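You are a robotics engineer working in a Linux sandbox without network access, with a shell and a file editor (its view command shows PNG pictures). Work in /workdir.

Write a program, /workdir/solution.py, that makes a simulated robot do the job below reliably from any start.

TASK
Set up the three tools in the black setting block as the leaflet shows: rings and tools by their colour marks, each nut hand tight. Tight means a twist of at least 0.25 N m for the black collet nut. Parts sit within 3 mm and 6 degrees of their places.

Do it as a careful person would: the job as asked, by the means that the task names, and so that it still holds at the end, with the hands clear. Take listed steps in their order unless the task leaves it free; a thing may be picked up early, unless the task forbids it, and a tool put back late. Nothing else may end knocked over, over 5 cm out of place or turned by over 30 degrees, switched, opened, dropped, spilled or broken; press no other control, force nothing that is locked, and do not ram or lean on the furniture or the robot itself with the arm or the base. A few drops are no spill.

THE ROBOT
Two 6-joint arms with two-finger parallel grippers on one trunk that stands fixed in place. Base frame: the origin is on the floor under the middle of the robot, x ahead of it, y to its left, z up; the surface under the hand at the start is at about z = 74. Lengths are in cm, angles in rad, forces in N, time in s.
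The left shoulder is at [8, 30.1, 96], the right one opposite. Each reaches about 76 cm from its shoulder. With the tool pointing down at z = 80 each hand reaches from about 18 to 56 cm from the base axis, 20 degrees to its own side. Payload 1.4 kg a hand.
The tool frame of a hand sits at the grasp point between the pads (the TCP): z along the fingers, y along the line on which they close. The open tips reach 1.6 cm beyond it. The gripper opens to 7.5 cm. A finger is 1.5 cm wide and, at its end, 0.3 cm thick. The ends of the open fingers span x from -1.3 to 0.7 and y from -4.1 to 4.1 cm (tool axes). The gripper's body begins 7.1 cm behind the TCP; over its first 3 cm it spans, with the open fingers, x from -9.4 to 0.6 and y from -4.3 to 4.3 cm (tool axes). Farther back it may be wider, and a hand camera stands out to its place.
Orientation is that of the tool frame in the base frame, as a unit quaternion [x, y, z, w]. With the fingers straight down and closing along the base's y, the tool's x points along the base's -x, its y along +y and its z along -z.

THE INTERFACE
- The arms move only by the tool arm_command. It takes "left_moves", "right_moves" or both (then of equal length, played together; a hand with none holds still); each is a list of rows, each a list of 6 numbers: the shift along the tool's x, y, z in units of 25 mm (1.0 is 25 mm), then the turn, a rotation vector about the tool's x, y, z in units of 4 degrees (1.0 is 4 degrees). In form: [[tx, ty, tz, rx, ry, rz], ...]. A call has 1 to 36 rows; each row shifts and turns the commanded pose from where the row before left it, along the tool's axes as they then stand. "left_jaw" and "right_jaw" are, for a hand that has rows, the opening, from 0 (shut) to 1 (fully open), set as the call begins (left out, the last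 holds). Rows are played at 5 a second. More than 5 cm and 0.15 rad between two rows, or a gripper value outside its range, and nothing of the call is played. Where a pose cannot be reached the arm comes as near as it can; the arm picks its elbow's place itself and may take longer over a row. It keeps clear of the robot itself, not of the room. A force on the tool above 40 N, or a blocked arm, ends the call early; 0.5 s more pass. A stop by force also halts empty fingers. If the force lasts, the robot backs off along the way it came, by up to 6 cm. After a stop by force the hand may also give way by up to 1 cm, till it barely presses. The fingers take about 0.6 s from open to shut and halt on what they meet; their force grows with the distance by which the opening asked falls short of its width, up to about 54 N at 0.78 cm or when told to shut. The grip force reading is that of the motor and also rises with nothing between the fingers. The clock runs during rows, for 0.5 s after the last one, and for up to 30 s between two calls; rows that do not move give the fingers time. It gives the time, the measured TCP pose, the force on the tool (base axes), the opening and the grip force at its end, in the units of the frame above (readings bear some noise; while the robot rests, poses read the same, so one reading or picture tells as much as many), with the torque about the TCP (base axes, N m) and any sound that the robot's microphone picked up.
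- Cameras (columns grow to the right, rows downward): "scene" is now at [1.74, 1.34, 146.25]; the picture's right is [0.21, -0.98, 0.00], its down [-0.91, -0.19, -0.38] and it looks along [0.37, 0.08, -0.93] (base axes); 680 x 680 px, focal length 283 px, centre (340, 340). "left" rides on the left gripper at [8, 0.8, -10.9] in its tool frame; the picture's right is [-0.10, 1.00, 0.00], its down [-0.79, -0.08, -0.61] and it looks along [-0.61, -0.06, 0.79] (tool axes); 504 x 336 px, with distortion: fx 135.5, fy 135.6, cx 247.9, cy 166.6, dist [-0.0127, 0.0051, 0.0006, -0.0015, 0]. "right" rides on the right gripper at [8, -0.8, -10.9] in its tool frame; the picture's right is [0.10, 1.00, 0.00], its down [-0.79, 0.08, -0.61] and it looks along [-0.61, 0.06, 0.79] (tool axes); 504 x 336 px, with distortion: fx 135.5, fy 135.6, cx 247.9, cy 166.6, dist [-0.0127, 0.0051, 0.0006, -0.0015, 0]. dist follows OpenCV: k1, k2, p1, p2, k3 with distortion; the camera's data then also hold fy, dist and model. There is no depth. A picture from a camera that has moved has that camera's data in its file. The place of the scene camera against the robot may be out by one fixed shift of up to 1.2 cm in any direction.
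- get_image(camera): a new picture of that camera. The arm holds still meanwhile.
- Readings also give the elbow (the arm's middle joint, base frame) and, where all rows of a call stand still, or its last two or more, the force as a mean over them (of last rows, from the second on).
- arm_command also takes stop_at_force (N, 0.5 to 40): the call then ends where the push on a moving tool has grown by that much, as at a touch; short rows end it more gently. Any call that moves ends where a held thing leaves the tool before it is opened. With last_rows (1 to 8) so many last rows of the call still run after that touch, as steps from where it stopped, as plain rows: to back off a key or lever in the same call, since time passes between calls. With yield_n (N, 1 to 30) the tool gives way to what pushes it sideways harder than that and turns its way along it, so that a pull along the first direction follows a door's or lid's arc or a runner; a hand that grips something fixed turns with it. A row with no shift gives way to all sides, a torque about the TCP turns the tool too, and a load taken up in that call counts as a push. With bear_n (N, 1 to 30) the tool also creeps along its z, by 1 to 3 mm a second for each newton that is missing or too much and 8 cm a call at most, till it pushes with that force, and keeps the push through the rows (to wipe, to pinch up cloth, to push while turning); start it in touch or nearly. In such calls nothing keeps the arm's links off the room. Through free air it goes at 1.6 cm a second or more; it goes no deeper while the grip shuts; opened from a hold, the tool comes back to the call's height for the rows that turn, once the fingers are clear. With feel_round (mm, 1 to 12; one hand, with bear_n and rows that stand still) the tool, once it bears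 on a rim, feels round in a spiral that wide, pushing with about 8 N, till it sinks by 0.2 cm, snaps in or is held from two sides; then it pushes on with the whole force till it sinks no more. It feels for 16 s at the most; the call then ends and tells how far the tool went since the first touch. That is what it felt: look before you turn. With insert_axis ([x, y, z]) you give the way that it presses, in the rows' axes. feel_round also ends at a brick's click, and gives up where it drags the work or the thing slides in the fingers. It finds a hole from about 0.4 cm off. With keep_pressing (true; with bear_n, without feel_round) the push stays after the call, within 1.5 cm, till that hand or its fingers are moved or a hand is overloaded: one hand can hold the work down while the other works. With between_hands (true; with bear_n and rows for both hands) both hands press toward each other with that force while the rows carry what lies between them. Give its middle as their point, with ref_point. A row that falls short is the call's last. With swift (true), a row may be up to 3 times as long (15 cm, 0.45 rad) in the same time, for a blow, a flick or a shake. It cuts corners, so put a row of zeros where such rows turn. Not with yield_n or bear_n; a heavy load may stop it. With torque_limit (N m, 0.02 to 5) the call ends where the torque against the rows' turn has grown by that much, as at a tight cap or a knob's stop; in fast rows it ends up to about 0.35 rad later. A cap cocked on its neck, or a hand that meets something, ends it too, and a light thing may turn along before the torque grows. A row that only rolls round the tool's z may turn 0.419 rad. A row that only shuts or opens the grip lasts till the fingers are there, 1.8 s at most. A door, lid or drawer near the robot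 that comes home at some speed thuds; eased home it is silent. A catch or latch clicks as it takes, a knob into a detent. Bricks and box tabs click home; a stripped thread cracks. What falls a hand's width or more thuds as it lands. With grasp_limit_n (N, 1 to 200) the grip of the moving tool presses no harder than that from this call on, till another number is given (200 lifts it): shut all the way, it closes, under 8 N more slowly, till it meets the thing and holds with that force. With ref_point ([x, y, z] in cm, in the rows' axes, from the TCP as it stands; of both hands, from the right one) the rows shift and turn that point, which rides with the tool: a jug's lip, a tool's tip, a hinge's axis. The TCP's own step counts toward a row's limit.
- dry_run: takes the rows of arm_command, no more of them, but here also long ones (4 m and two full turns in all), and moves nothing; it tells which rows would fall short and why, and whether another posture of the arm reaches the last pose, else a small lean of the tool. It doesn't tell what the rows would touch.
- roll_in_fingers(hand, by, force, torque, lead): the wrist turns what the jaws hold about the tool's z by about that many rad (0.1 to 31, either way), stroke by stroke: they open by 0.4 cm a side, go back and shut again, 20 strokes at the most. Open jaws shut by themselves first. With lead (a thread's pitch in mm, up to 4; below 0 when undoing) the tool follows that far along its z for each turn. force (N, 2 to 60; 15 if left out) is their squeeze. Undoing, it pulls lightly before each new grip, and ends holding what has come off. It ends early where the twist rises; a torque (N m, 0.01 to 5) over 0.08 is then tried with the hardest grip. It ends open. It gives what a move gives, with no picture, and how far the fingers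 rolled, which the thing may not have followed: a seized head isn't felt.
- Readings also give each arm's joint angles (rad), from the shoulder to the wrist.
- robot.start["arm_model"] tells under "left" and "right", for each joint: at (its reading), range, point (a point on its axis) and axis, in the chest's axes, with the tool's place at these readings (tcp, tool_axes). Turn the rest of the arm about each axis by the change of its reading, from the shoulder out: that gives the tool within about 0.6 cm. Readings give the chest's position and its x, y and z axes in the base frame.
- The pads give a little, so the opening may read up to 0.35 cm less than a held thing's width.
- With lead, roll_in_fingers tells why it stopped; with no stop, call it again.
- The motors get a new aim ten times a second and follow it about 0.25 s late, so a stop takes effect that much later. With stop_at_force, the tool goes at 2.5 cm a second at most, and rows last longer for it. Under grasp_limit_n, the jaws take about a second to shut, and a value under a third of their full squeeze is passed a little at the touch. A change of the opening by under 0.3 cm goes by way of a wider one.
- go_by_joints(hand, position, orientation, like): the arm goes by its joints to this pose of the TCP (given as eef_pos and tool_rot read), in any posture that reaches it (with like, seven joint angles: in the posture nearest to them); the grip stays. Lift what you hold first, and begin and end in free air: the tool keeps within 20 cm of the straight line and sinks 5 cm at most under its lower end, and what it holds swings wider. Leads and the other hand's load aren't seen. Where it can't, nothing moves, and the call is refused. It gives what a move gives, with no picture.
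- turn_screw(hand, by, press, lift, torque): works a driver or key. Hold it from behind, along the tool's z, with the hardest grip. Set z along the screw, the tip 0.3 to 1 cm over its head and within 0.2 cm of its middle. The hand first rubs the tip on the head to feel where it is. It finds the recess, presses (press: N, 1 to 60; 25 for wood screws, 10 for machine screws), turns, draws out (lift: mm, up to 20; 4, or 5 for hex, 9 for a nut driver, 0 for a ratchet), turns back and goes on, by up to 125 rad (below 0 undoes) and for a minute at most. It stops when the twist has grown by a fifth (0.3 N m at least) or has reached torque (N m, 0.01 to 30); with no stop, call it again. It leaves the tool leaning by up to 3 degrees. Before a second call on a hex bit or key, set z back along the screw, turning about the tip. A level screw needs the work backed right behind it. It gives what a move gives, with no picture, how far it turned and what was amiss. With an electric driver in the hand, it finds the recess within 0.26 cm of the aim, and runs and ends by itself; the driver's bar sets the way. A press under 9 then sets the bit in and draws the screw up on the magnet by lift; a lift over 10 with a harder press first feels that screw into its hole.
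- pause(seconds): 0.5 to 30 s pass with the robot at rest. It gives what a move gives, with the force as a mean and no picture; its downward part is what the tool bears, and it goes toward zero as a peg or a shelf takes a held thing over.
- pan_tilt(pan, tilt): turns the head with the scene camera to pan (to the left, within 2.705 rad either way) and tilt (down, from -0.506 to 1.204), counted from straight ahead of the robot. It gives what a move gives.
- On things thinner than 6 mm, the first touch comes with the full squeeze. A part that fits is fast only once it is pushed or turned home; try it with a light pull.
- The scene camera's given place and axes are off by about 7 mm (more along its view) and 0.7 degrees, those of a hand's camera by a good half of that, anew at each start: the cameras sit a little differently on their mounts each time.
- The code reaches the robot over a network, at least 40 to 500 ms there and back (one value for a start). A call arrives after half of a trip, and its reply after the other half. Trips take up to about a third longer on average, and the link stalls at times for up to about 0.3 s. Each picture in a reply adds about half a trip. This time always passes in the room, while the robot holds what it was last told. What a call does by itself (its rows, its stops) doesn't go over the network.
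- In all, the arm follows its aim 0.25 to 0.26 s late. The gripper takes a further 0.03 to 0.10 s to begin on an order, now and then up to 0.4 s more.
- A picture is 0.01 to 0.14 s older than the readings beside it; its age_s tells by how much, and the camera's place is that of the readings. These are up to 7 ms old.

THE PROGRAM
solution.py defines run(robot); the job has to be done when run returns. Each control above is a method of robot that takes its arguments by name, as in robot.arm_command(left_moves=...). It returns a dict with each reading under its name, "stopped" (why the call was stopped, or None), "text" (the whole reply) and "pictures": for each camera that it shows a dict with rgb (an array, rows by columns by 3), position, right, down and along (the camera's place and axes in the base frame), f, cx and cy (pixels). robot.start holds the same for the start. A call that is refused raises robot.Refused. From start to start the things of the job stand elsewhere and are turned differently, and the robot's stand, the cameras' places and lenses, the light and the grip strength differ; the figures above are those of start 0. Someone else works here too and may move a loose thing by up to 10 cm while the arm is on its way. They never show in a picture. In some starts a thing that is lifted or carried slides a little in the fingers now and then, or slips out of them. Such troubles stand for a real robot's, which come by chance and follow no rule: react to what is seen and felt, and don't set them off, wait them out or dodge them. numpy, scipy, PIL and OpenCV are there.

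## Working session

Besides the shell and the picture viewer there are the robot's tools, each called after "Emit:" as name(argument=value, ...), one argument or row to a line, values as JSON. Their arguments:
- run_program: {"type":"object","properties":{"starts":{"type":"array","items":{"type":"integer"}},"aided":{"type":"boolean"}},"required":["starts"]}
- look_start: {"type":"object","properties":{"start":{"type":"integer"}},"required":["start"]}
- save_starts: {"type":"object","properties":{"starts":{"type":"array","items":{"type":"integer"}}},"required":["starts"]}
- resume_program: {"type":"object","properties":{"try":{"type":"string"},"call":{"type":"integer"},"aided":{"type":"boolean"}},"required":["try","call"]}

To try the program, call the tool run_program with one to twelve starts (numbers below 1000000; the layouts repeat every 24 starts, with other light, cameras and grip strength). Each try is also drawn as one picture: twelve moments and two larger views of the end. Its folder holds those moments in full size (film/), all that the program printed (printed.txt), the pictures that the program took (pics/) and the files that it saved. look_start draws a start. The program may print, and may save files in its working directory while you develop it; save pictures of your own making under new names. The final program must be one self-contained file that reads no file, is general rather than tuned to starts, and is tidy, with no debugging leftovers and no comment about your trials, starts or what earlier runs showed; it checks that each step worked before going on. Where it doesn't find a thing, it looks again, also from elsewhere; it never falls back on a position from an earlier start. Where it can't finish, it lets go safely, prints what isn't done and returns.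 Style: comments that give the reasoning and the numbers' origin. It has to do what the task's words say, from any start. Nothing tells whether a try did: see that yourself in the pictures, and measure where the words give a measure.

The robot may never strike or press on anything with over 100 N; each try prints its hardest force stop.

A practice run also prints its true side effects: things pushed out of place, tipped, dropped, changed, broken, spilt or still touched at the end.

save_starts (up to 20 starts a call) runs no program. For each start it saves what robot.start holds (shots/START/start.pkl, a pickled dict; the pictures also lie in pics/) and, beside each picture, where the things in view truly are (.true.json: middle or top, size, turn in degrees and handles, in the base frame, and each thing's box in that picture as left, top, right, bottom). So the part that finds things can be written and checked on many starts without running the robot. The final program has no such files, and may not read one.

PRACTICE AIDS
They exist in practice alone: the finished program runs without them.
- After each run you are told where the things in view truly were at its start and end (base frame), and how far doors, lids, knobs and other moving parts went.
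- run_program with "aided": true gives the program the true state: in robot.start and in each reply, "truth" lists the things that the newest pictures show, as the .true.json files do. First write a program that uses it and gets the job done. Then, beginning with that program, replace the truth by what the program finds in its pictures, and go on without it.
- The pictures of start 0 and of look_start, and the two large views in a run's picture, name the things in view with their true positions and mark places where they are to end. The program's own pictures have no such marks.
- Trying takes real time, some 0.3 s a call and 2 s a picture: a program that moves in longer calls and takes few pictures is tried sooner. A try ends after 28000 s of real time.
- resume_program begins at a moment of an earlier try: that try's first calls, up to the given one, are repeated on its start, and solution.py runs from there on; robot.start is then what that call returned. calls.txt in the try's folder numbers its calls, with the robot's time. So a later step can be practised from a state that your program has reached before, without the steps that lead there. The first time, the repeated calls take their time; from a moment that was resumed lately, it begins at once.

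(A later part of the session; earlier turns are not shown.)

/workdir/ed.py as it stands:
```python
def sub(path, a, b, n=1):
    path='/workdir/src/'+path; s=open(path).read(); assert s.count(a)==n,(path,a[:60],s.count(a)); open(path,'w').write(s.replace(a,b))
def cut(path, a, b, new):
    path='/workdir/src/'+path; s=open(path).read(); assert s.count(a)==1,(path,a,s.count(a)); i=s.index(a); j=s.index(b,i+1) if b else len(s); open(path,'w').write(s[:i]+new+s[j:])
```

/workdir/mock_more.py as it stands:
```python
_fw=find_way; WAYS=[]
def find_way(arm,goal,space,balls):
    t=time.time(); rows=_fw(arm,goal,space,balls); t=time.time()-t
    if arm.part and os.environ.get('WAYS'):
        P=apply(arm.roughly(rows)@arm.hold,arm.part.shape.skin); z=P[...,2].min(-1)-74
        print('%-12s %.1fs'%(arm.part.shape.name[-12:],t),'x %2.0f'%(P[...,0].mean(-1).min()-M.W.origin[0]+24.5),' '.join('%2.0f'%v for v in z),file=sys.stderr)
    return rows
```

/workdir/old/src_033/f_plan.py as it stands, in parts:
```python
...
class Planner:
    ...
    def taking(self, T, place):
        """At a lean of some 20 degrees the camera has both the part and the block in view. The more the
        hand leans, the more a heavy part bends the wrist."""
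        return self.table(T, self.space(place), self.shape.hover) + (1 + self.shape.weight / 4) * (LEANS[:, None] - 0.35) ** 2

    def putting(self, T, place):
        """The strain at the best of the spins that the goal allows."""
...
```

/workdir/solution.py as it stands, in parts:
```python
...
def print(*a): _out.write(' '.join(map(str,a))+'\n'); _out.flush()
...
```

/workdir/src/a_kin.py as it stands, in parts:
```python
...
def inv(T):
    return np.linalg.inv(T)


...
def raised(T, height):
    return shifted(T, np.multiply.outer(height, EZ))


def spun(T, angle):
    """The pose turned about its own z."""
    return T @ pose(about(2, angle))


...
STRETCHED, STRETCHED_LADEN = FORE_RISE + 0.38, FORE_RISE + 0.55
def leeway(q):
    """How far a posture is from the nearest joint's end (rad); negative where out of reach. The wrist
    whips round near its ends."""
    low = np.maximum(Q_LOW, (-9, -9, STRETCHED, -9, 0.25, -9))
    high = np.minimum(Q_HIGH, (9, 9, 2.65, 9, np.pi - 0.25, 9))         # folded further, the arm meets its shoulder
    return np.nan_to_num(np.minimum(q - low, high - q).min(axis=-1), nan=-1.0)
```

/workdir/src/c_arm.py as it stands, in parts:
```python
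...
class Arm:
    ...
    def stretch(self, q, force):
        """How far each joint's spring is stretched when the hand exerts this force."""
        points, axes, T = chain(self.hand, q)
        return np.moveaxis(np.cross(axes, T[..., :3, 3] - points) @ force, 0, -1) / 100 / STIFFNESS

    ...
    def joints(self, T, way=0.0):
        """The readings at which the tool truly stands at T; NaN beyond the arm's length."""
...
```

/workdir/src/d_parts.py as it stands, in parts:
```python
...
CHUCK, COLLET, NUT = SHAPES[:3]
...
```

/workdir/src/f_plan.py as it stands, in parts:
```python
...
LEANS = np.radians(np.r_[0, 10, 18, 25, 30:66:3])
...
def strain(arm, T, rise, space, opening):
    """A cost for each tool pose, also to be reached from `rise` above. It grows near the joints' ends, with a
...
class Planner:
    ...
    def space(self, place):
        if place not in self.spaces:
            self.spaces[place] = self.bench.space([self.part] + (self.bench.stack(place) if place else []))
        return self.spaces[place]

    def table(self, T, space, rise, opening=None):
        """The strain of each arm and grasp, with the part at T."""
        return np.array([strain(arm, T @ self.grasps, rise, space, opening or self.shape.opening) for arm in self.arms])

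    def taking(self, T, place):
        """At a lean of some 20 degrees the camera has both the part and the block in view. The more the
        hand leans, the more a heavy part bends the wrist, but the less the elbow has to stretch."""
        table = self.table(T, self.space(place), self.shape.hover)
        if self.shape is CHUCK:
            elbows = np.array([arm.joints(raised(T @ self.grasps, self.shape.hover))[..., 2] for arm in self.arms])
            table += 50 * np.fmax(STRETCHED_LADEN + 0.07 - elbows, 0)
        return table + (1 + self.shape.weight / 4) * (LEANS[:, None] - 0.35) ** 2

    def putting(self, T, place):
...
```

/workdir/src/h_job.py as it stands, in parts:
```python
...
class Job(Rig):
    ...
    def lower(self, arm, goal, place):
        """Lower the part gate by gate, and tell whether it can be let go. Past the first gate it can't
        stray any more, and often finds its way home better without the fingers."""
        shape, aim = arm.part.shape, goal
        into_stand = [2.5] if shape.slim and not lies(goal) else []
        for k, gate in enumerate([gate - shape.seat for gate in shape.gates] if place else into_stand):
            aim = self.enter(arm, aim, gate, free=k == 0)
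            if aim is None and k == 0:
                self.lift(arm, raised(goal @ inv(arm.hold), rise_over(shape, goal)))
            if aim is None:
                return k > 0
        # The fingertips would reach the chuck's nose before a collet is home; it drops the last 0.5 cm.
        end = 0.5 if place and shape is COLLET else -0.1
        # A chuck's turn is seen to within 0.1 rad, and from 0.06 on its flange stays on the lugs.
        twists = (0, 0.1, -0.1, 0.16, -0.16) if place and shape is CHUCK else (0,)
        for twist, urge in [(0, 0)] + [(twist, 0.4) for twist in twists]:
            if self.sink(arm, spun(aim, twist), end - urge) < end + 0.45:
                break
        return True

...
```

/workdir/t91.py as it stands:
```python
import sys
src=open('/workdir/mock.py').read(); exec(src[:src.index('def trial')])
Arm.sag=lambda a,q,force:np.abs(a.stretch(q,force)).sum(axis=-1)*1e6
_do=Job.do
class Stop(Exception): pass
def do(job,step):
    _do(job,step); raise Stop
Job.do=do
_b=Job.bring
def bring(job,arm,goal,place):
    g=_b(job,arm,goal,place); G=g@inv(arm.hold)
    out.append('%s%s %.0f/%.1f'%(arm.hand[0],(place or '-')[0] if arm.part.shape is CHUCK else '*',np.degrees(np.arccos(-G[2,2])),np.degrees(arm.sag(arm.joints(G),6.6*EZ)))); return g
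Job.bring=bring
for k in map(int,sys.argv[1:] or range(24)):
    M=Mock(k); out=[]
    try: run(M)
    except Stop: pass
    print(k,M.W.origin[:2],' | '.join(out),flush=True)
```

```bash
cd /workdir; python - <<'E'
from ed import *
sub('f_plan.py','''        """The strain of each arm and grasp, with the part at T."""
        return np.array([strain(arm, T @ self.grasps, rise, space, opening or self.shape.opening) for arm in self.arms])
''','''        """The strain of each arm and grasp, with the part at T."""
        G = T @ self.grasps
        table = np.array([strain(arm, G, rise, space, opening or self.shape.opening) for arm in self.arms])
        if self.shape is CHUCK:               # with a margin for what a close look may yet correct
            elbows = np.array([arm.joints(raised(G, rise))[..., 2] for arm in self.arms])
            table += 50 * np.fmax(STRETCHED_LADEN + 0.07 - elbows, 0)
        return table
''')
sub('f_plan.py','''        hand leans, the more a heavy part bends the wrist, but the less the elbow has to stretch."""
        table = self.table(T, self.space(place), self.shape.hover)
        if self.shape is CHUCK:
            elbows = np.array([arm.joints(raised(T @ self.grasps, self.shape.hover))[..., 2] for arm in self.arms])
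            table += 50 * np.fmax(STRETCHED_LADEN + 0.07 - elbows, 0)
        return table + (1 + self.shape.weight / 4) * (LEANS[:, None] - 0.35) ** 2
''','''        hand leans, the more a heavy part bends the wrist."""
        bending = (1 + self.shape.weight / 4) * (LEANS[:, None] - 0.35) ** 2
        return self.table(T, self.space(place), self.shape.hover) + bending
''')
sub('h_job.py','''        twists = (0, 0.1, -0.1, 0.16, -0.16) if place and shape is CHUCK else (0,)
        for twist, urge in [(0, 0)] + [(twist, 0.4) for twist in twists]:
''','''        twists = [twist for twist in (0.1, -0.1, 0.16, -0.16)
                  if place and shape is CHUCK and leeway(arm.joints(spun(aim, twist) @ inv(arm.hold))) > 0]
        for twist, urge in [(0, 0), (0, 0.4)] + [(twist, 0.4) for twist in twists]:
''')
E
timeout 570 python t91.py 2>&1 | awk '{print}' | cut -c1-110
```

```text
0 [49.5 18.9] lr 18/4.4 | ly 18/4.5 | lg 18/4.7
1 [49.5 18.9] lg 18/4.7 | ly 10/3.4 | lr 45/9.0
2 [ 49.5 -11.1] ly 39/9.3 | rg 33/5.2 | lr 39/8.3
3 [54.5 -6.1] rg 18/4.8 | lr 30/7.5 | ly 39/9.0
4 [49.5  8.9] lr 25/5.9 | ly 18/4.6 | lg 25/6.4
5 [54.5  3.9] l* 36/7.4 | ly 30/7.5 | lr 25/6.2 | rg 36/8.4
6 [54.5 13.9] ly 18/4.9 | lg 30/7.3 | lr 42/9.0
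7 [59.5  3.9] ly 39/9.3 | lr 48/9.7 | l- 63/9.8 | rg 39/9.2
8 [ 49.5 -11.1] rg 18/4.5 | ly 39/9.3 | lr 45/9.5
9 [ 54.5 -16.1] r* 33/7.2 | ry 18/4.8 | lr 39/9.3 | rg 51/9.4
10 [49.5 -1.1] lr 18/4.7 | ly 30/7.4 | lg 39/9.0
11 [49.5 -6.1] lr 18/4.9 | ly 39/9.0 | rg 45/9.4
12 [59.5  8.9] l* 51/10.0 | ly 36/8.7 | lg 42/9.4 | lr 63/9.7
13 [49.5  3.9] ly 18/4.8 | lr 10/3.3 | lg 30/7.4
14 [54.5 -1.1] lr 25/6.4 | ly 33/8.0 | lg 45/10.0
15 [59.5  3.9] l- 54/9.6 | rg 36/8.4 | lr 33/8.1 | ly 39/9.0
16 [54.5 -6.1] lr 42/9.4 | rg 18/4.8 | ly 39/9.1
17 [54.5 13.9] lr 18/4.8 | ly 25/6.2 | lg 60/9.6
18 [54.5  3.9] lr 39/8.6 | ly 33/7.9 | lg 39/9.1
19 [54.5  8.9] rg 45/9.6 | ly 25/6.4 | lr 18/4.8
20 [54.5 -1.1] r* 45/8.9 | lr 25/6.4 | ly 36/8.7 | lg 45/10.3
21 [54.5 13.9] ly 18/4.9 | lg 30/7.2 | lr 33/7.7
22 [49.5 -6.1] lr 18/4.9 | ly 33/8.1 | rg 48/9.6
23 [49.5  3.9] lr 18/4.6 | ly 18/4.9 | lg 39/8.6
```

```bash
cd /workdir; cat t50.py | head -40; (timeout 560 python mock.py 0 1 2 3 4 5 6 7 8 9 10 11 > tmp/m1.txt 2>&1 &) ; timeout 560 python mock.py 12 13 14 15 16 17 18 19 20 21 22 23 > tmp/m2.txt 2>&1; sleep 15; cat tmp/m1.txt tmp/m2.txt | cut -c1-130
```

```text
"""mock with one injected topple: t50.py step seed.."""
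import sys
args=sys.argv[1:]; src=open('/workdir/mock.py').read().split("if __name__")[0]; exec(src)
def settled(shape,T,shots,doubt):
    mid=lambda U:apply(U,shape.height/2*EZ)
    p=min((p for p in M.W.parts if p.shape is shape),key=lambda p:np.linalg.norm(mid(p.T)-mid(T)))
    if np.linalg.norm(mid(p.T)-mid(T))>1.5: return T,0.
    return (p.T.copy() if shape is CHUCK or p.T[2,2]<.7 else pose(T[:3,:3],p.T[:3,3])),2.
_jaw=Mock.jaw
def jaw(s,h,w):
    T=s.T[h]; held=s.held[h]
    if not held and w<s.op[h]:
        for p in s.W.parts:
            if lies(p.T):
                c=apply(inv(T)@p.T,p.shape.lying[2]*EZ)
                if np.linalg.norm(c-p.shape.pad)<1.2:
                    a=np.arctan2(np.cross(p.T[:3,1],T[:3,1])[2],p.T[:3,1]@T[:3,1]); a=(a+np.pi/2)%np.pi-np.pi/2
                    p.T=skewed(p.shape,p.T,a); s.held[h]=(p,inv(T)@p.T); s.op[h]=2*p.shape.radius-.1; s.lifts+=1; return
    _jaw(s,h,w)
    if held and not s.held[h]:
        p=held[0]
        if lies(p.T):
            m=apply(p.T,p.shape.height/2*EZ); hd=np.arctan2(p.T[1,2],p.T[0,2]); p.T=shifted(pose(about(2,hd))@rests(p.shape,True)[0],m*(1,1,0))
        elif p.shape is CHUCK and not p.place and s.op[h]>6.5: p.T=spun(p.T,rng.uniform(0,3))
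Mock.jaw=jaw
_f=Job.fetch; LOG=[]
def fetch(job,m):
    if m.part.T[2,2]<.7:
        G=m.grip(); LOG.append('%s c%.1f sk%.0f sl%.0f->%s'%(m.arm.hand[0],m.cost,np.degrees(m.skew),np.degrees(np.arccos(-m.grasp[2,2])),m.place or ('lie' if lies(m.goal) else 'up')))
    return _f(job,m)
Job.fetch=fetch
step=args[0]
for seed in map(int,args[1:]):
    rng=np.random.default_rng(seed); done=[]; LOG.clear(); skip=[rng.integers(3)]; seen=[]
    def event(s,h,p):
        if done or p.shape.step!=step.replace('inv','') or p.T[2,3]<77.5: return False
        if p not in seen: seen.append(p)
        if len(seen)<=skip[0]: return False
        taken=cv2.dilate(np.maximum(s.W.fixed,s.W.heights([x for x in s.W.parts if x is not p])),np.ones((3,3)))
        for _ in range(300):
0 OK 387 calls 49 grips sim 1065 cpu 21 {'hand': (0.1, 11), 'arm': (4.6, 134)} 
1 OK 365 calls 48 grips sim 984 cpu 18 {'hand': (0.1, 11), 'arm': (5.8, 247)} 
2 OK 372 calls 50 grips sim 1026 cpu 18 {'hand': (0.1, 11), 'arm': (2.8, 87)} 
3 OK 406 calls 58 grips sim 1100 cpu 19 {'hand': (0.1, 11), 'arm': (4.2, 94)} 
4 OK 378 calls 50 grips sim 1039 cpu 19 {'hand': (0.1, 11), 'arm': (4.7, 253)} 
5 OK 417 calls 59 grips sim 1136 cpu 21 {'hand': (0.1, 22), 'arm': (7.1, 52)} 
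6 OK 405 calls 56 grips sim 1087 cpu 20 {'hand': (0.1, 11), 'arm': (5.0, 129)} 
7 OK 433 calls 65 grips sim 1155 cpu 24 {'hand': (0.1, 11), 'arm': (8.1, 45)} 
8 OK 377 calls 50 grips sim 1054 cpu 23 {'hand': (0.1, 11), 'arm': (3.9, 201)} 
9 OK 396 calls 55 grips sim 1044 cpu 21 {'hand': (0.1, 22), 'arm': (7.6, 68)} 
10 OK 375 calls 50 grips sim 1023 cpu 19 {'hand': (0.1, 11), 'arm': (3.8, 338)} 
11 OK 377 calls 49 grips sim 1058 cpu 19 {'hand': (0.1, 11), 'arm': (1.9, 71)} 
12 OK 440 calls 65 grips sim 1175 cpu 24 {'hand': (0.1, 22), 'arm': (6.2, 218)} 
13 OK 379 calls 49 grips sim 1083 cpu 20 {'hand': (0.1, 25), 'arm': (2.4, 326)} 
14 OK 404 calls 59 grips sim 1112 cpu 19 {'hand': (0.1, 11), 'arm': (2.0, 90)} 
15 OK 423 calls 64 grips sim 1147 cpu 20 {'hand': (0.1, 11), 'arm': (5.6, 135)} 
16 OK 408 calls 58 grips sim 1134 cpu 21 {'hand': (0.1, 26), 'arm': (1.9, 211)} 
17 OK 402 calls 56 grips sim 1067 cpu 21 {'hand': (0.1, 25), 'arm': (2.7, 129)} 
18 OK 405 calls 58 grips sim 1092 cpu 21 {'hand': (0.1, 25), 'arm': (7.3, 203)} 
19 OK 396 calls 57 grips sim 1058 cpu 23 {'hand': (0.1, 26), 'arm': (6.1, 344)} 
20 OK 414 calls 60 grips sim 1113 cpu 24 {'hand': (-0.0, 146), 'arm': (6.6, 222)} 
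21 OK 406 calls 56 grips sim 1079 cpu 20 {'hand': (0.1, 11), 'arm': (8.6, 147)} 
22 OK 379 calls 49 grips sim 1072 cpu 20 {'hand': (0.1, 11), 'arm': (0.7, 123)} 
23 OK 379 calls 49 grips sim 1066 cpu 21 {'hand': (0.1, 11), 'arm': (0.7, 257)} 
```

```bash
cd /workdir; (timeout 500 python t50.py chuck 0 1 2 3 4 > tmp/m1.txt 2>&1 &) ; timeout 500 python t50.py chuck 5 6 7 8 9 > tmp/m2.txt 2>&1; sleep 25; cat tmp/m1.txt tmp/m2.txt | cut -c1-170; cp -r src old/src_040; cat src/[a-h]_*.py > solution.py; python -c "import solution; print('ok')"; awk 'length>126' solution.py | wc -l; md5sum solution.py; cp solution.py old/final_040.py
```

```text
0 OK chuck at [51. 54.] hd 6: | l c7.2 sk0 sl110->lie | l c1.6 sk0 sl40->up cpu 23 {'hand': (0.1, 11), 'arm': (4.6, 175)}
1 OK chuck at [31. 27.] hd 119: | l c5.6 sk0 sl90->lie | l c0.5 sk0 sl40->up cpu 24 {'hand': (0.1, 11), 'arm': (5.8, 286)}
2 OK chuck at [55.  9.] hd 1: | l c11.0 sk0 sl130->lie | l c3.0 sk0 sl50->up cpu 22 {'hand': (0.1, 11), 'arm': (2.8, 129)}
3 OK chuck at [45. 21.] hd 41: | l c10.4 sk0 sl90->lie | l c1.3 sk0 sl40->up cpu 22 {'hand': (0.1, 11), 'arm': (4.2, 136)}
4 OK chuck at [42. 31.] hd 155: | l c2.0 sk0 sl40->up cpu 20 {'hand': (0.1, 11), 'arm': (4.7, 281)}
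5 OK chuck at [37. 14.] hd 157: | l c5.5 sk0 sl50->up cpu 22 {'hand': (0.1, 22), 'arm': (5.3, 69)}
6 OK chuck at [46. 33.] hd -117: | l c1.0 sk0 sl40->up cpu 22 {'hand': (0.1, 11), 'arm': (5.0, 157)}
7 FAIL chuck at [76. 41.] hd 81: cpu 42 {'hand': (0.1, 11), 'arm': (9,)} ng again: no chuck in sight and reach for the green place | Looking again: no chuck in sight and 
8 OK chuck at [55. 22.] hd 158: | l c0.5 sk0 sl40->up cpu 22 {'hand': (0.1, 11), 'arm': (3.1, 62)}
9 OK chuck at [61. 16.] hd -49: | l c8.1 sk0 sl120->lie | l c2.4 sk0 sl50->up cpu 26 {'hand': (0.1, 22), 'arm': (7.6, 107)}
ok
0
25e06590839ba435fd9ce41c9890c476  solution.py
```

Emit:
run_program(
  starts=[279,271,276,284,265,266],
)

```text
start 279: the program ran to its end; ended at 1832 s after 687 calls; force stops 0; side effects: none; picture: runs/040_start279/film.png
truly, at the start (base frame, cm): bare collet chuck middle [47.7, 28.7, 78.9], turned 103.0 degrees; red marker ring middle [43.4, 18.9, 74.7], turned -93.0 degrees; spring collet middle [42.8, -26.2, 75.7], turned -127.0 degrees; twist drill middle [65.9, -29.6, 80.2], turned 0.0 degrees; bare collet chuck middle [48.7, -5.6, 78.9], turned -172.0 degrees; yellow marker ring middle [52.0, 20.8, 74.7], turned 91.0 degrees; spring collet middle [50.2, -12.8, 75.7], turned 153.0 degrees; countersink middle [72.5, -31.3, 78.3], turned -79.0 degrees; bare collet chuck middle [68.3, 8.3, 78.9], turned -95.0 degrees; green marker ring middle [51.6, 38.0, 74.7], turned 21.0 degrees; spring collet middle [46.7, -37.4, 75.7], turned -53.0 degrees; edge finder middle [65.9, -24.1, 80.1], turned 0.0 degrees; black collet nut middle [44.6, 3.0, 75.2], turned -155.0 degrees; black collet nut middle [40.8, -10.1, 75.2], turned 62.0 degrees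; black collet nut middle [43.8, -18.2, 75.2], turned -171.0 degrees; brass bush middle [43.9, -54.1, 75.0], turned -90.0 degrees
truly, at the end (base frame, cm): bare collet chuck middle [59.4, 13.9, 79.9], turned 90.0 degrees; red marker ring middle [59.4, 14.0, 81.5], turned -92.0 degrees; twist drill middle [59.3, 13.9, 88.1], turned 45.0 degrees; bare collet chuck middle [59.4, -6.1, 79.9], turned -91.0 degrees; yellow marker ring middle [59.4, 4.0, 81.5], turned 71.0 degrees; countersink middle [59.4, 4.0, 86.7], turned -57.0 degrees; bare collet chuck middle [59.4, 3.9, 79.9], turned -91.0 degrees; green marker ring middle [59.4, -6.1, 81.5], turned -29.0 degrees; edge finder middle [59.4, -6.1, 88.0], turned 18.0 degrees; black collet nut middle [59.4, -6.1, 85.1], turned 165.0 degrees; black collet nut middle [59.4, 13.9, 85.1], turned 71.0 degrees; black collet nut middle [59.4, 3.9, 85.1], turned -178.0 degrees; aluminium gripper finger middle [43.9, 57.9, 77.1], turned -90.0 degrees; brass bush middle [43.9, -54.1, 75.0], turned -90.0 degrees; aluminium gripper finger middle [43.9, 50.9, 77.1], turned -90.0 degrees; toothed steel jaw middle [43.9, 69.0, 76.2], turned -90.0 degrees
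All three tools are set up.

start 271: the program ran to its end; ended at 1374 s after 583 calls; force stops 0; side effects: none; picture: runs/040_start271/film.png
truly, at the start (base frame, cm): bare collet chuck middle [56.2, 30.4, 78.9], turned -19.0 degrees; red marker ring middle [40.2, 25.2, 74.7], turned 62.0 degrees; spring collet middle [47.4, 5.6, 75.7], turned 158.0 degrees; twist drill middle [66.8, -32.5, 80.2], turned -22.0 degrees; bare collet chuck middle [69.8, 31.2, 78.9], turned 155.0 degrees; yellow marker ring middle [51.8, 17.7, 74.7], turned -19.0 degrees; spring collet middle [56.3, -38.9, 75.7], turned -148.0 degrees; countersink middle [48.1, -29.2, 78.3], turned -152.0 degrees; bare collet chuck middle [74.6, 42.4, 78.9], turned 179.0 degrees; green marker ring middle [43.5, 41.4, 74.7], turned -60.0 degrees; spring collet middle [47.7, -7.3, 75.7], turned 178.0 degrees; edge finder middle [68.8, -27.4, 80.1], turned -22.0 degrees; black collet nut middle [40.1, 7.6, 75.2], turned -170.0 degrees; black collet nut middle [41.7, -6.2, 75.2], turned -160.0 degrees; black collet nut middle [44.9, -22.5, 75.2], turned 49.0 degrees; aluminium gripper finger middle [43.9, 50.9, 77.1], turned -90.0 degrees
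truly, at the end (base frame, cm): bare collet chuck middle [59.4, 13.9, 79.9], turned -90.0 degrees; red marker ring middle [59.3, 14.0, 81.5], turned 101.0 degrees; twist drill middle [59.3, 13.9, 88.1], turned 9.0 degrees; bare collet chuck middle [59.4, -6.1, 79.9], turned 90.0 degrees; yellow marker ring middle [59.4, 3.9, 81.5], turned -38.0 degrees; countersink middle [59.4, 3.9, 86.7], turned -162.0 degrees; bare collet chuck middle [59.4, 3.9, 79.9], turned 90.0 degrees; green marker ring middle [59.3, -6.1, 81.5], turned -58.0 degrees; edge finder middle [59.3, -6.2, 88.0], turned 18.0 degrees; black collet nut middle [59.4, 13.9, 85.1], turned -171.0 degrees; black collet nut middle [59.4, 3.9, 85.1], turned -159.0 degrees; black collet nut middle [59.4, -6.1, 85.1], turned 70.0 degrees; aluminium gripper finger middle [43.9, 57.9, 77.1], turned -90.0 degrees; aluminium gripper finger middle [43.9, 50.9, 77.1], turned -90.0 degrees; toothed steel jaw middle [43.9, 69.0, 76.2], turned -90.0 degrees; brass bush middle [43.9, -54.1, 75.0], turned -90.0 degrees
All three tools are set up.

start 276: the program ran to its end; ended at 1316 s after 592 calls; force stops 0; side effects: none; picture: runs/040_start276/film.png
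truly, at the start (base frame, cm): bare collet chuck middle [51.7, 31.6, 78.9], turned -29.0 degrees; red marker ring middle [41.0, 26.5, 74.7], turned -106.0 degrees; spring collet middle [68.6, 6.8, 75.7], turned -138.0 degrees; twist drill middle [67.9, -21.6, 80.2], turned 4.0 degrees; bare collet chuck middle [75.2, 37.3, 78.9], turned 19.0 degrees; yellow marker ring middle [50.7, 15.5, 74.7], turned -135.0 degrees; spring collet middle [47.9, -19.3, 75.7], turned 9.0 degrees; countersink middle [50.3, -31.2, 78.3], turned 10.0 degrees; bare collet chuck middle [60.2, 50.2, 78.9], turned 11.0 degrees; green marker ring middle [49.1, 41.8, 74.7], turned -114.0 degrees; spring collet middle [48.3, 6.3, 75.7], turned -135.0 degrees; edge finder middle [67.5, -16.1, 80.1], turned 4.0 degrees; black collet nut middle [41.4, 4.7, 75.2], turned -166.0 degrees; black collet nut middle [40.8, -5.9, 75.2], turned -164.0 degrees; black collet nut middle [39.4, -20.0, 75.2], turned 99.0 degrees; brass bush middle [43.9, -49.1, 75.0], turned -90.0 degrees
truly, at the end (base frame, cm): bare collet chuck middle [59.4, -1.1, 79.9], turned -91.0 degrees; red marker ring middle [59.4, 19.0, 81.5], turned -76.0 degrees; twist drill middle [59.4, 19.0, 88.1], turned 42.0 degrees; bare collet chuck middle [59.4, 18.9, 79.9], turned -91.0 degrees; yellow marker ring middle [59.4, 9.0, 81.5], turned -143.0 degrees; countersink middle [59.4, 8.9, 86.7], turned 79.0 degrees; bare collet chuck middle [59.4, 8.9, 79.9], turned -90.0 degrees; green marker ring middle [59.3, -1.1, 81.5], turned -154.0 degrees; edge finder middle [59.3, -1.1, 88.0], turned 23.0 degrees; black collet nut middle [59.4, 18.9, 85.1], turned -157.0 degrees; black collet nut middle [59.4, 8.9, 85.1], turned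 -150.0 degrees; black collet nut middle [59.4, -1.1, 85.1], turned 108.0 degrees; aluminium gripper finger middle [43.9, 62.9, 77.1], turned -90.0 degrees; aluminium gripper finger middle [43.9, 55.9, 77.1], turned -90.0 degrees; white box right front ear middle [43.8, -65.2, 74.1], turned to -0.0 degrees (shut 90.0, open 0.0); brass bush middle [43.9, -49.1, 75.0], turned -90.0 degrees
truly, parts that move: white box right front ear turns from 90 (shut) to 0 (open) degrees: -0 at the start, -0 to -0 on the way, -0 at the end
All three tools are set up.

start 284: the program ran to its end; ended at 1308 s after 555 calls; force stops 0; side effects: none; picture: runs/040_start284/film.png
truly, at the start (base frame, cm): bare collet chuck middle [38.1, 36.1, 78.9], turned -106.0 degrees; red marker ring middle [38.2, 18.9, 74.7], turned 84.0 degrees; spring collet middle [33.4, -9.3, 75.7], turned 159.0 degrees; twist drill middle [62.7, -26.5, 80.2], turned -5.0 degrees; bare collet chuck middle [49.0, 29.1, 78.9], turned -171.0 degrees; yellow marker ring middle [45.1, 9.1, 74.7], turned -122.0 degrees; spring collet middle [45.4, -21.0, 75.7], turned -168.0 degrees; countersink middle [62.4, -1.1, 78.3], turned -80.0 degrees; bare collet chuck middle [60.5, 24.3, 78.9], turned 54.0 degrees; green marker ring middle [41.2, 27.3, 74.7], turned -1.0 degrees; spring collet middle [69.8, -27.1, 75.7], turned 74.0 degrees; edge finder middle [63.2, -21.0, 80.1], turned -5.0 degrees; black collet nut middle [45.8, -10.1, 75.2], turned 3.0 degrees; black collet nut middle [37.3, -16.0, 75.2], turned -150.0 degrees; black collet nut middle [41.4, -38.9, 75.2], turned -84.0 degrees; square flange middle [42.9, -50.1, 74.8], turned -95.0 degrees
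truly, at the end (base frame, cm): bare collet chuck middle [54.4, 8.9, 79.9], turned -90.0 degrees; red marker ring middle [54.4, 8.9, 81.5], turned 43.0 degrees; twist drill middle [54.4, 8.9, 88.1], turned 24.0 degrees; bare collet chuck middle [54.4, -11.1, 79.9], turned 90.0 degrees; yellow marker ring middle [54.4, -1.1, 81.5], turned -125.0 degrees; countersink middle [54.4, -1.1, 86.7], turned -80.0 degrees; bare collet chuck middle [54.4, -1.1, 79.9], turned 89.0 degrees; green marker ring middle [54.4, -11.1, 81.5], turned -111.0 degrees; edge finder middle [54.4, -11.1, 88.0], turned 26.0 degrees; black collet nut middle [54.4, -1.1, 85.1], turned -1.0 degrees; black collet nut middle [54.4, 8.9, 85.1], turned -133.0 degrees; black collet nut middle [54.4, -11.1, 85.1], turned -75.0 degrees; aluminium gripper finger middle [38.9, 52.9, 77.1], turned -90.0 degrees; toothed steel jaw middle [38.9, 64.0, 76.2], turned -90.0 degrees; brass bush middle [38.9, -59.1, 75.0], turned -90.0 degrees; aluminium gripper finger middle [38.9, 45.9, 77.1], turned -90.0 degrees
All three tools are set up.

start 265: the program ran to its end; ended at 1280 s after 528 calls; force stops 0; side effects: none; picture: runs/040_start265/film.png
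truly, at the start (base frame, cm): bare collet chuck middle [31.2, 24.5, 78.9], turned -33.0 degrees; red marker ring middle [32.7, 39.5, 74.7], turned 14.0 degrees; spring collet middle [37.2, 4.7, 75.7], turned -105.0 degrees; twist drill middle [53.0, -17.2, 80.2], turned -7.0 degrees; bare collet chuck middle [67.1, 46.1, 78.9], turned -127.0 degrees; yellow marker ring middle [41.4, 27.0, 74.7], turned 166.0 degrees; spring collet middle [38.0, 16.4, 75.7], turned -100.0 degrees; countersink middle [61.7, -14.0, 78.3], turned -157.0 degrees; bare collet chuck middle [51.0, 47.1, 78.9], turned -48.0 degrees; green marker ring middle [41.0, 54.1, 74.7], turned 175.0 degrees; spring collet middle [29.4, 14.6, 75.7], turned 29.0 degrees; edge finder middle [53.6, -11.8, 80.1], turned -7.0 degrees; black collet nut middle [31.4, 6.3, 75.2], turned 15.0 degrees; black collet nut middle [36.7, -8.7, 75.2], turned 21.0 degrees; black collet nut middle [39.4, -20.1, 75.2], turned 65.0 degrees; brass bush middle [33.9, -39.1, 75.0], turned -90.0 degrees
truly, at the end (base frame, cm): bare collet chuck middle [49.4, 8.9, 79.9], turned -90.0 degrees; red marker ring middle [49.3, 28.9, 81.5], turned -7.0 degrees; twist drill middle [49.4, 28.9, 88.1], turned 24.0 degrees; bare collet chuck middle [49.4, 28.9, 79.9], turned -90.0 degrees; yellow marker ring middle [49.4, 18.9, 81.5], turned 138.0 degrees; countersink middle [49.5, 18.8, 86.7], turned -136.0 degrees; bare collet chuck middle [49.4, 18.9, 79.9], turned -90.0 degrees; green marker ring middle [49.3, 8.9, 81.5], turned 115.0 degrees; edge finder middle [49.3, 8.9, 88.0], turned 4.0 degrees; black collet nut middle [49.4, 8.9, 85.1], turned 15.0 degrees; black collet nut middle [49.4, 18.9, 85.1], turned 36.0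 degrees; black collet nut middle [49.4, 28.9, 85.1], turned 105.0 degrees; aluminium gripper finger middle [33.9, 65.9, 77.1], turned -90.0 degrees; aluminium gripper finger middle [33.9, 72.9, 77.1], turned -90.0 degrees; blue gripper cover middle [44.9, 71.9, 75.6], turned -90.0 degrees; white box right side middle [33.8, -65.9, 74.1], turned to 0.0 degrees (shut 90.0, open 0.0)
truly, parts that move: white box inner wall turns from 90 (shut) to 0 (open) degrees: 0 at the start, 0 to 0 on the way, 0 at the end; white box right front ear turns from 90 (shut) to 0 (open) degrees: -0 at the start, -0 to -0 on the way, -0 at the end; white box right side turns from 90 (shut) to 0 (open) degrees: 0 at the start, 0 to 0 on the way, 0 at the end
Looking again: the collet chuck isn't where it was seen
All three tools are set up.

start 266: the program ran to its end; ended at 1320 s after 497 calls; force stops 0; side effects: none; picture: runs/040_start266/film.png
truly, at the start (base frame, cm): bare collet chuck middle [57.0, -1.7, 78.9], turned -174.0 degrees; red marker ring middle [39.6, 13.4, 74.7], turned -121.0 degrees; spring collet middle [60.8, -50.3, 75.7], turned -31.0 degrees; twist drill middle [55.4, -41.3, 80.2], turned 15.0 degrees; bare collet chuck middle [45.1, 25.2, 78.9], turned 163.0 degrees; yellow marker ring middle [34.1, 2.0, 74.7], turned -64.0 degrees; spring collet middle [37.5, -51.7, 75.7], turned 14.0 degrees; countersink middle [30.9, -14.4, 78.3], turned -118.0 degrees; bare collet chuck middle [66.6, 27.4, 78.9], turned 4.0 degrees; green marker ring middle [31.1, 22.1, 74.7], turned -1.0 degrees; spring collet middle [36.2, -45.5, 75.7], turned 128.0 degrees; edge finder middle [54.0, -36.0, 80.1], turned 15.0 degrees; black collet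 nut middle [41.4, -8.9, 75.2], turned 176.0 degrees; black collet nut middle [30.3, -33.6, 75.2], turned -176.0 degrees; black collet nut middle [37.9, -38.1, 75.2], turned -95.0 degrees; aluminium gripper finger middle [33.9, 42.9, 77.1], turned -90.0 degrees
truly, at the end (base frame, cm): bare collet chuck middle [49.4, -21.1, 79.9], turned 90.0 degrees; red marker ring middle [49.4, -1.1, 81.5], turned -140.0 degrees; twist drill middle [49.3, -1.1, 88.1], turned 55.0 degrees; bare collet chuck middle [49.4, -1.1, 79.9], turned 89.0 degrees; yellow marker ring middle [49.3, -11.1, 81.5], turned -84.0 degrees; countersink middle [49.4, -11.1, 86.7], turned -78.0 degrees; bare collet chuck middle [49.4, -11.1, 79.9], turned -90.0 degrees; green marker ring middle [49.3, -21.1, 81.5], turned -51.0 degrees; edge finder middle [49.3, -21.1, 88.0], turned 25.0 degrees; black collet nut middle [49.4, -1.1, 85.1], turned -176.0 degrees; black collet nut middle [49.4, -21.1, 85.1], turned -84.0 degrees; black collet nut middle [49.4, -11.1, 85.1], turned -75.0 degrees; toothed steel jaw middle [33.9, 54.0, 76.2], turned -90.0 degrees; toothed steel jaw middle [33.9, 65.0, 76.2], turned -90.0 degrees; square flange middle [37.9, -60.1, 74.8], turned -95.0 degrees; brass bush middle [33.9, -69.1, 75.0], turned -90.0 degrees
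All three tools are set up.
```

```bash
cd /workdir && md5sum solution.py old/final_040.py && wc -l solution.py && ls runs | tail -20
```

```text
25e06590839ba435fd9ce41c9890c476  solution.py
25e06590839ba435fd9ce41c9890c476  old/final_040.py
2001 solution.py
037_start180
037_start183
037_start199
037_start212
037_start223
037_start231
037_start255
038_start255
039_start161
039_start180
039_start183
039_start223
039_start231
039_start255
040_start265
040_start266
040_start271
040_start276
040_start279
040_start284
```

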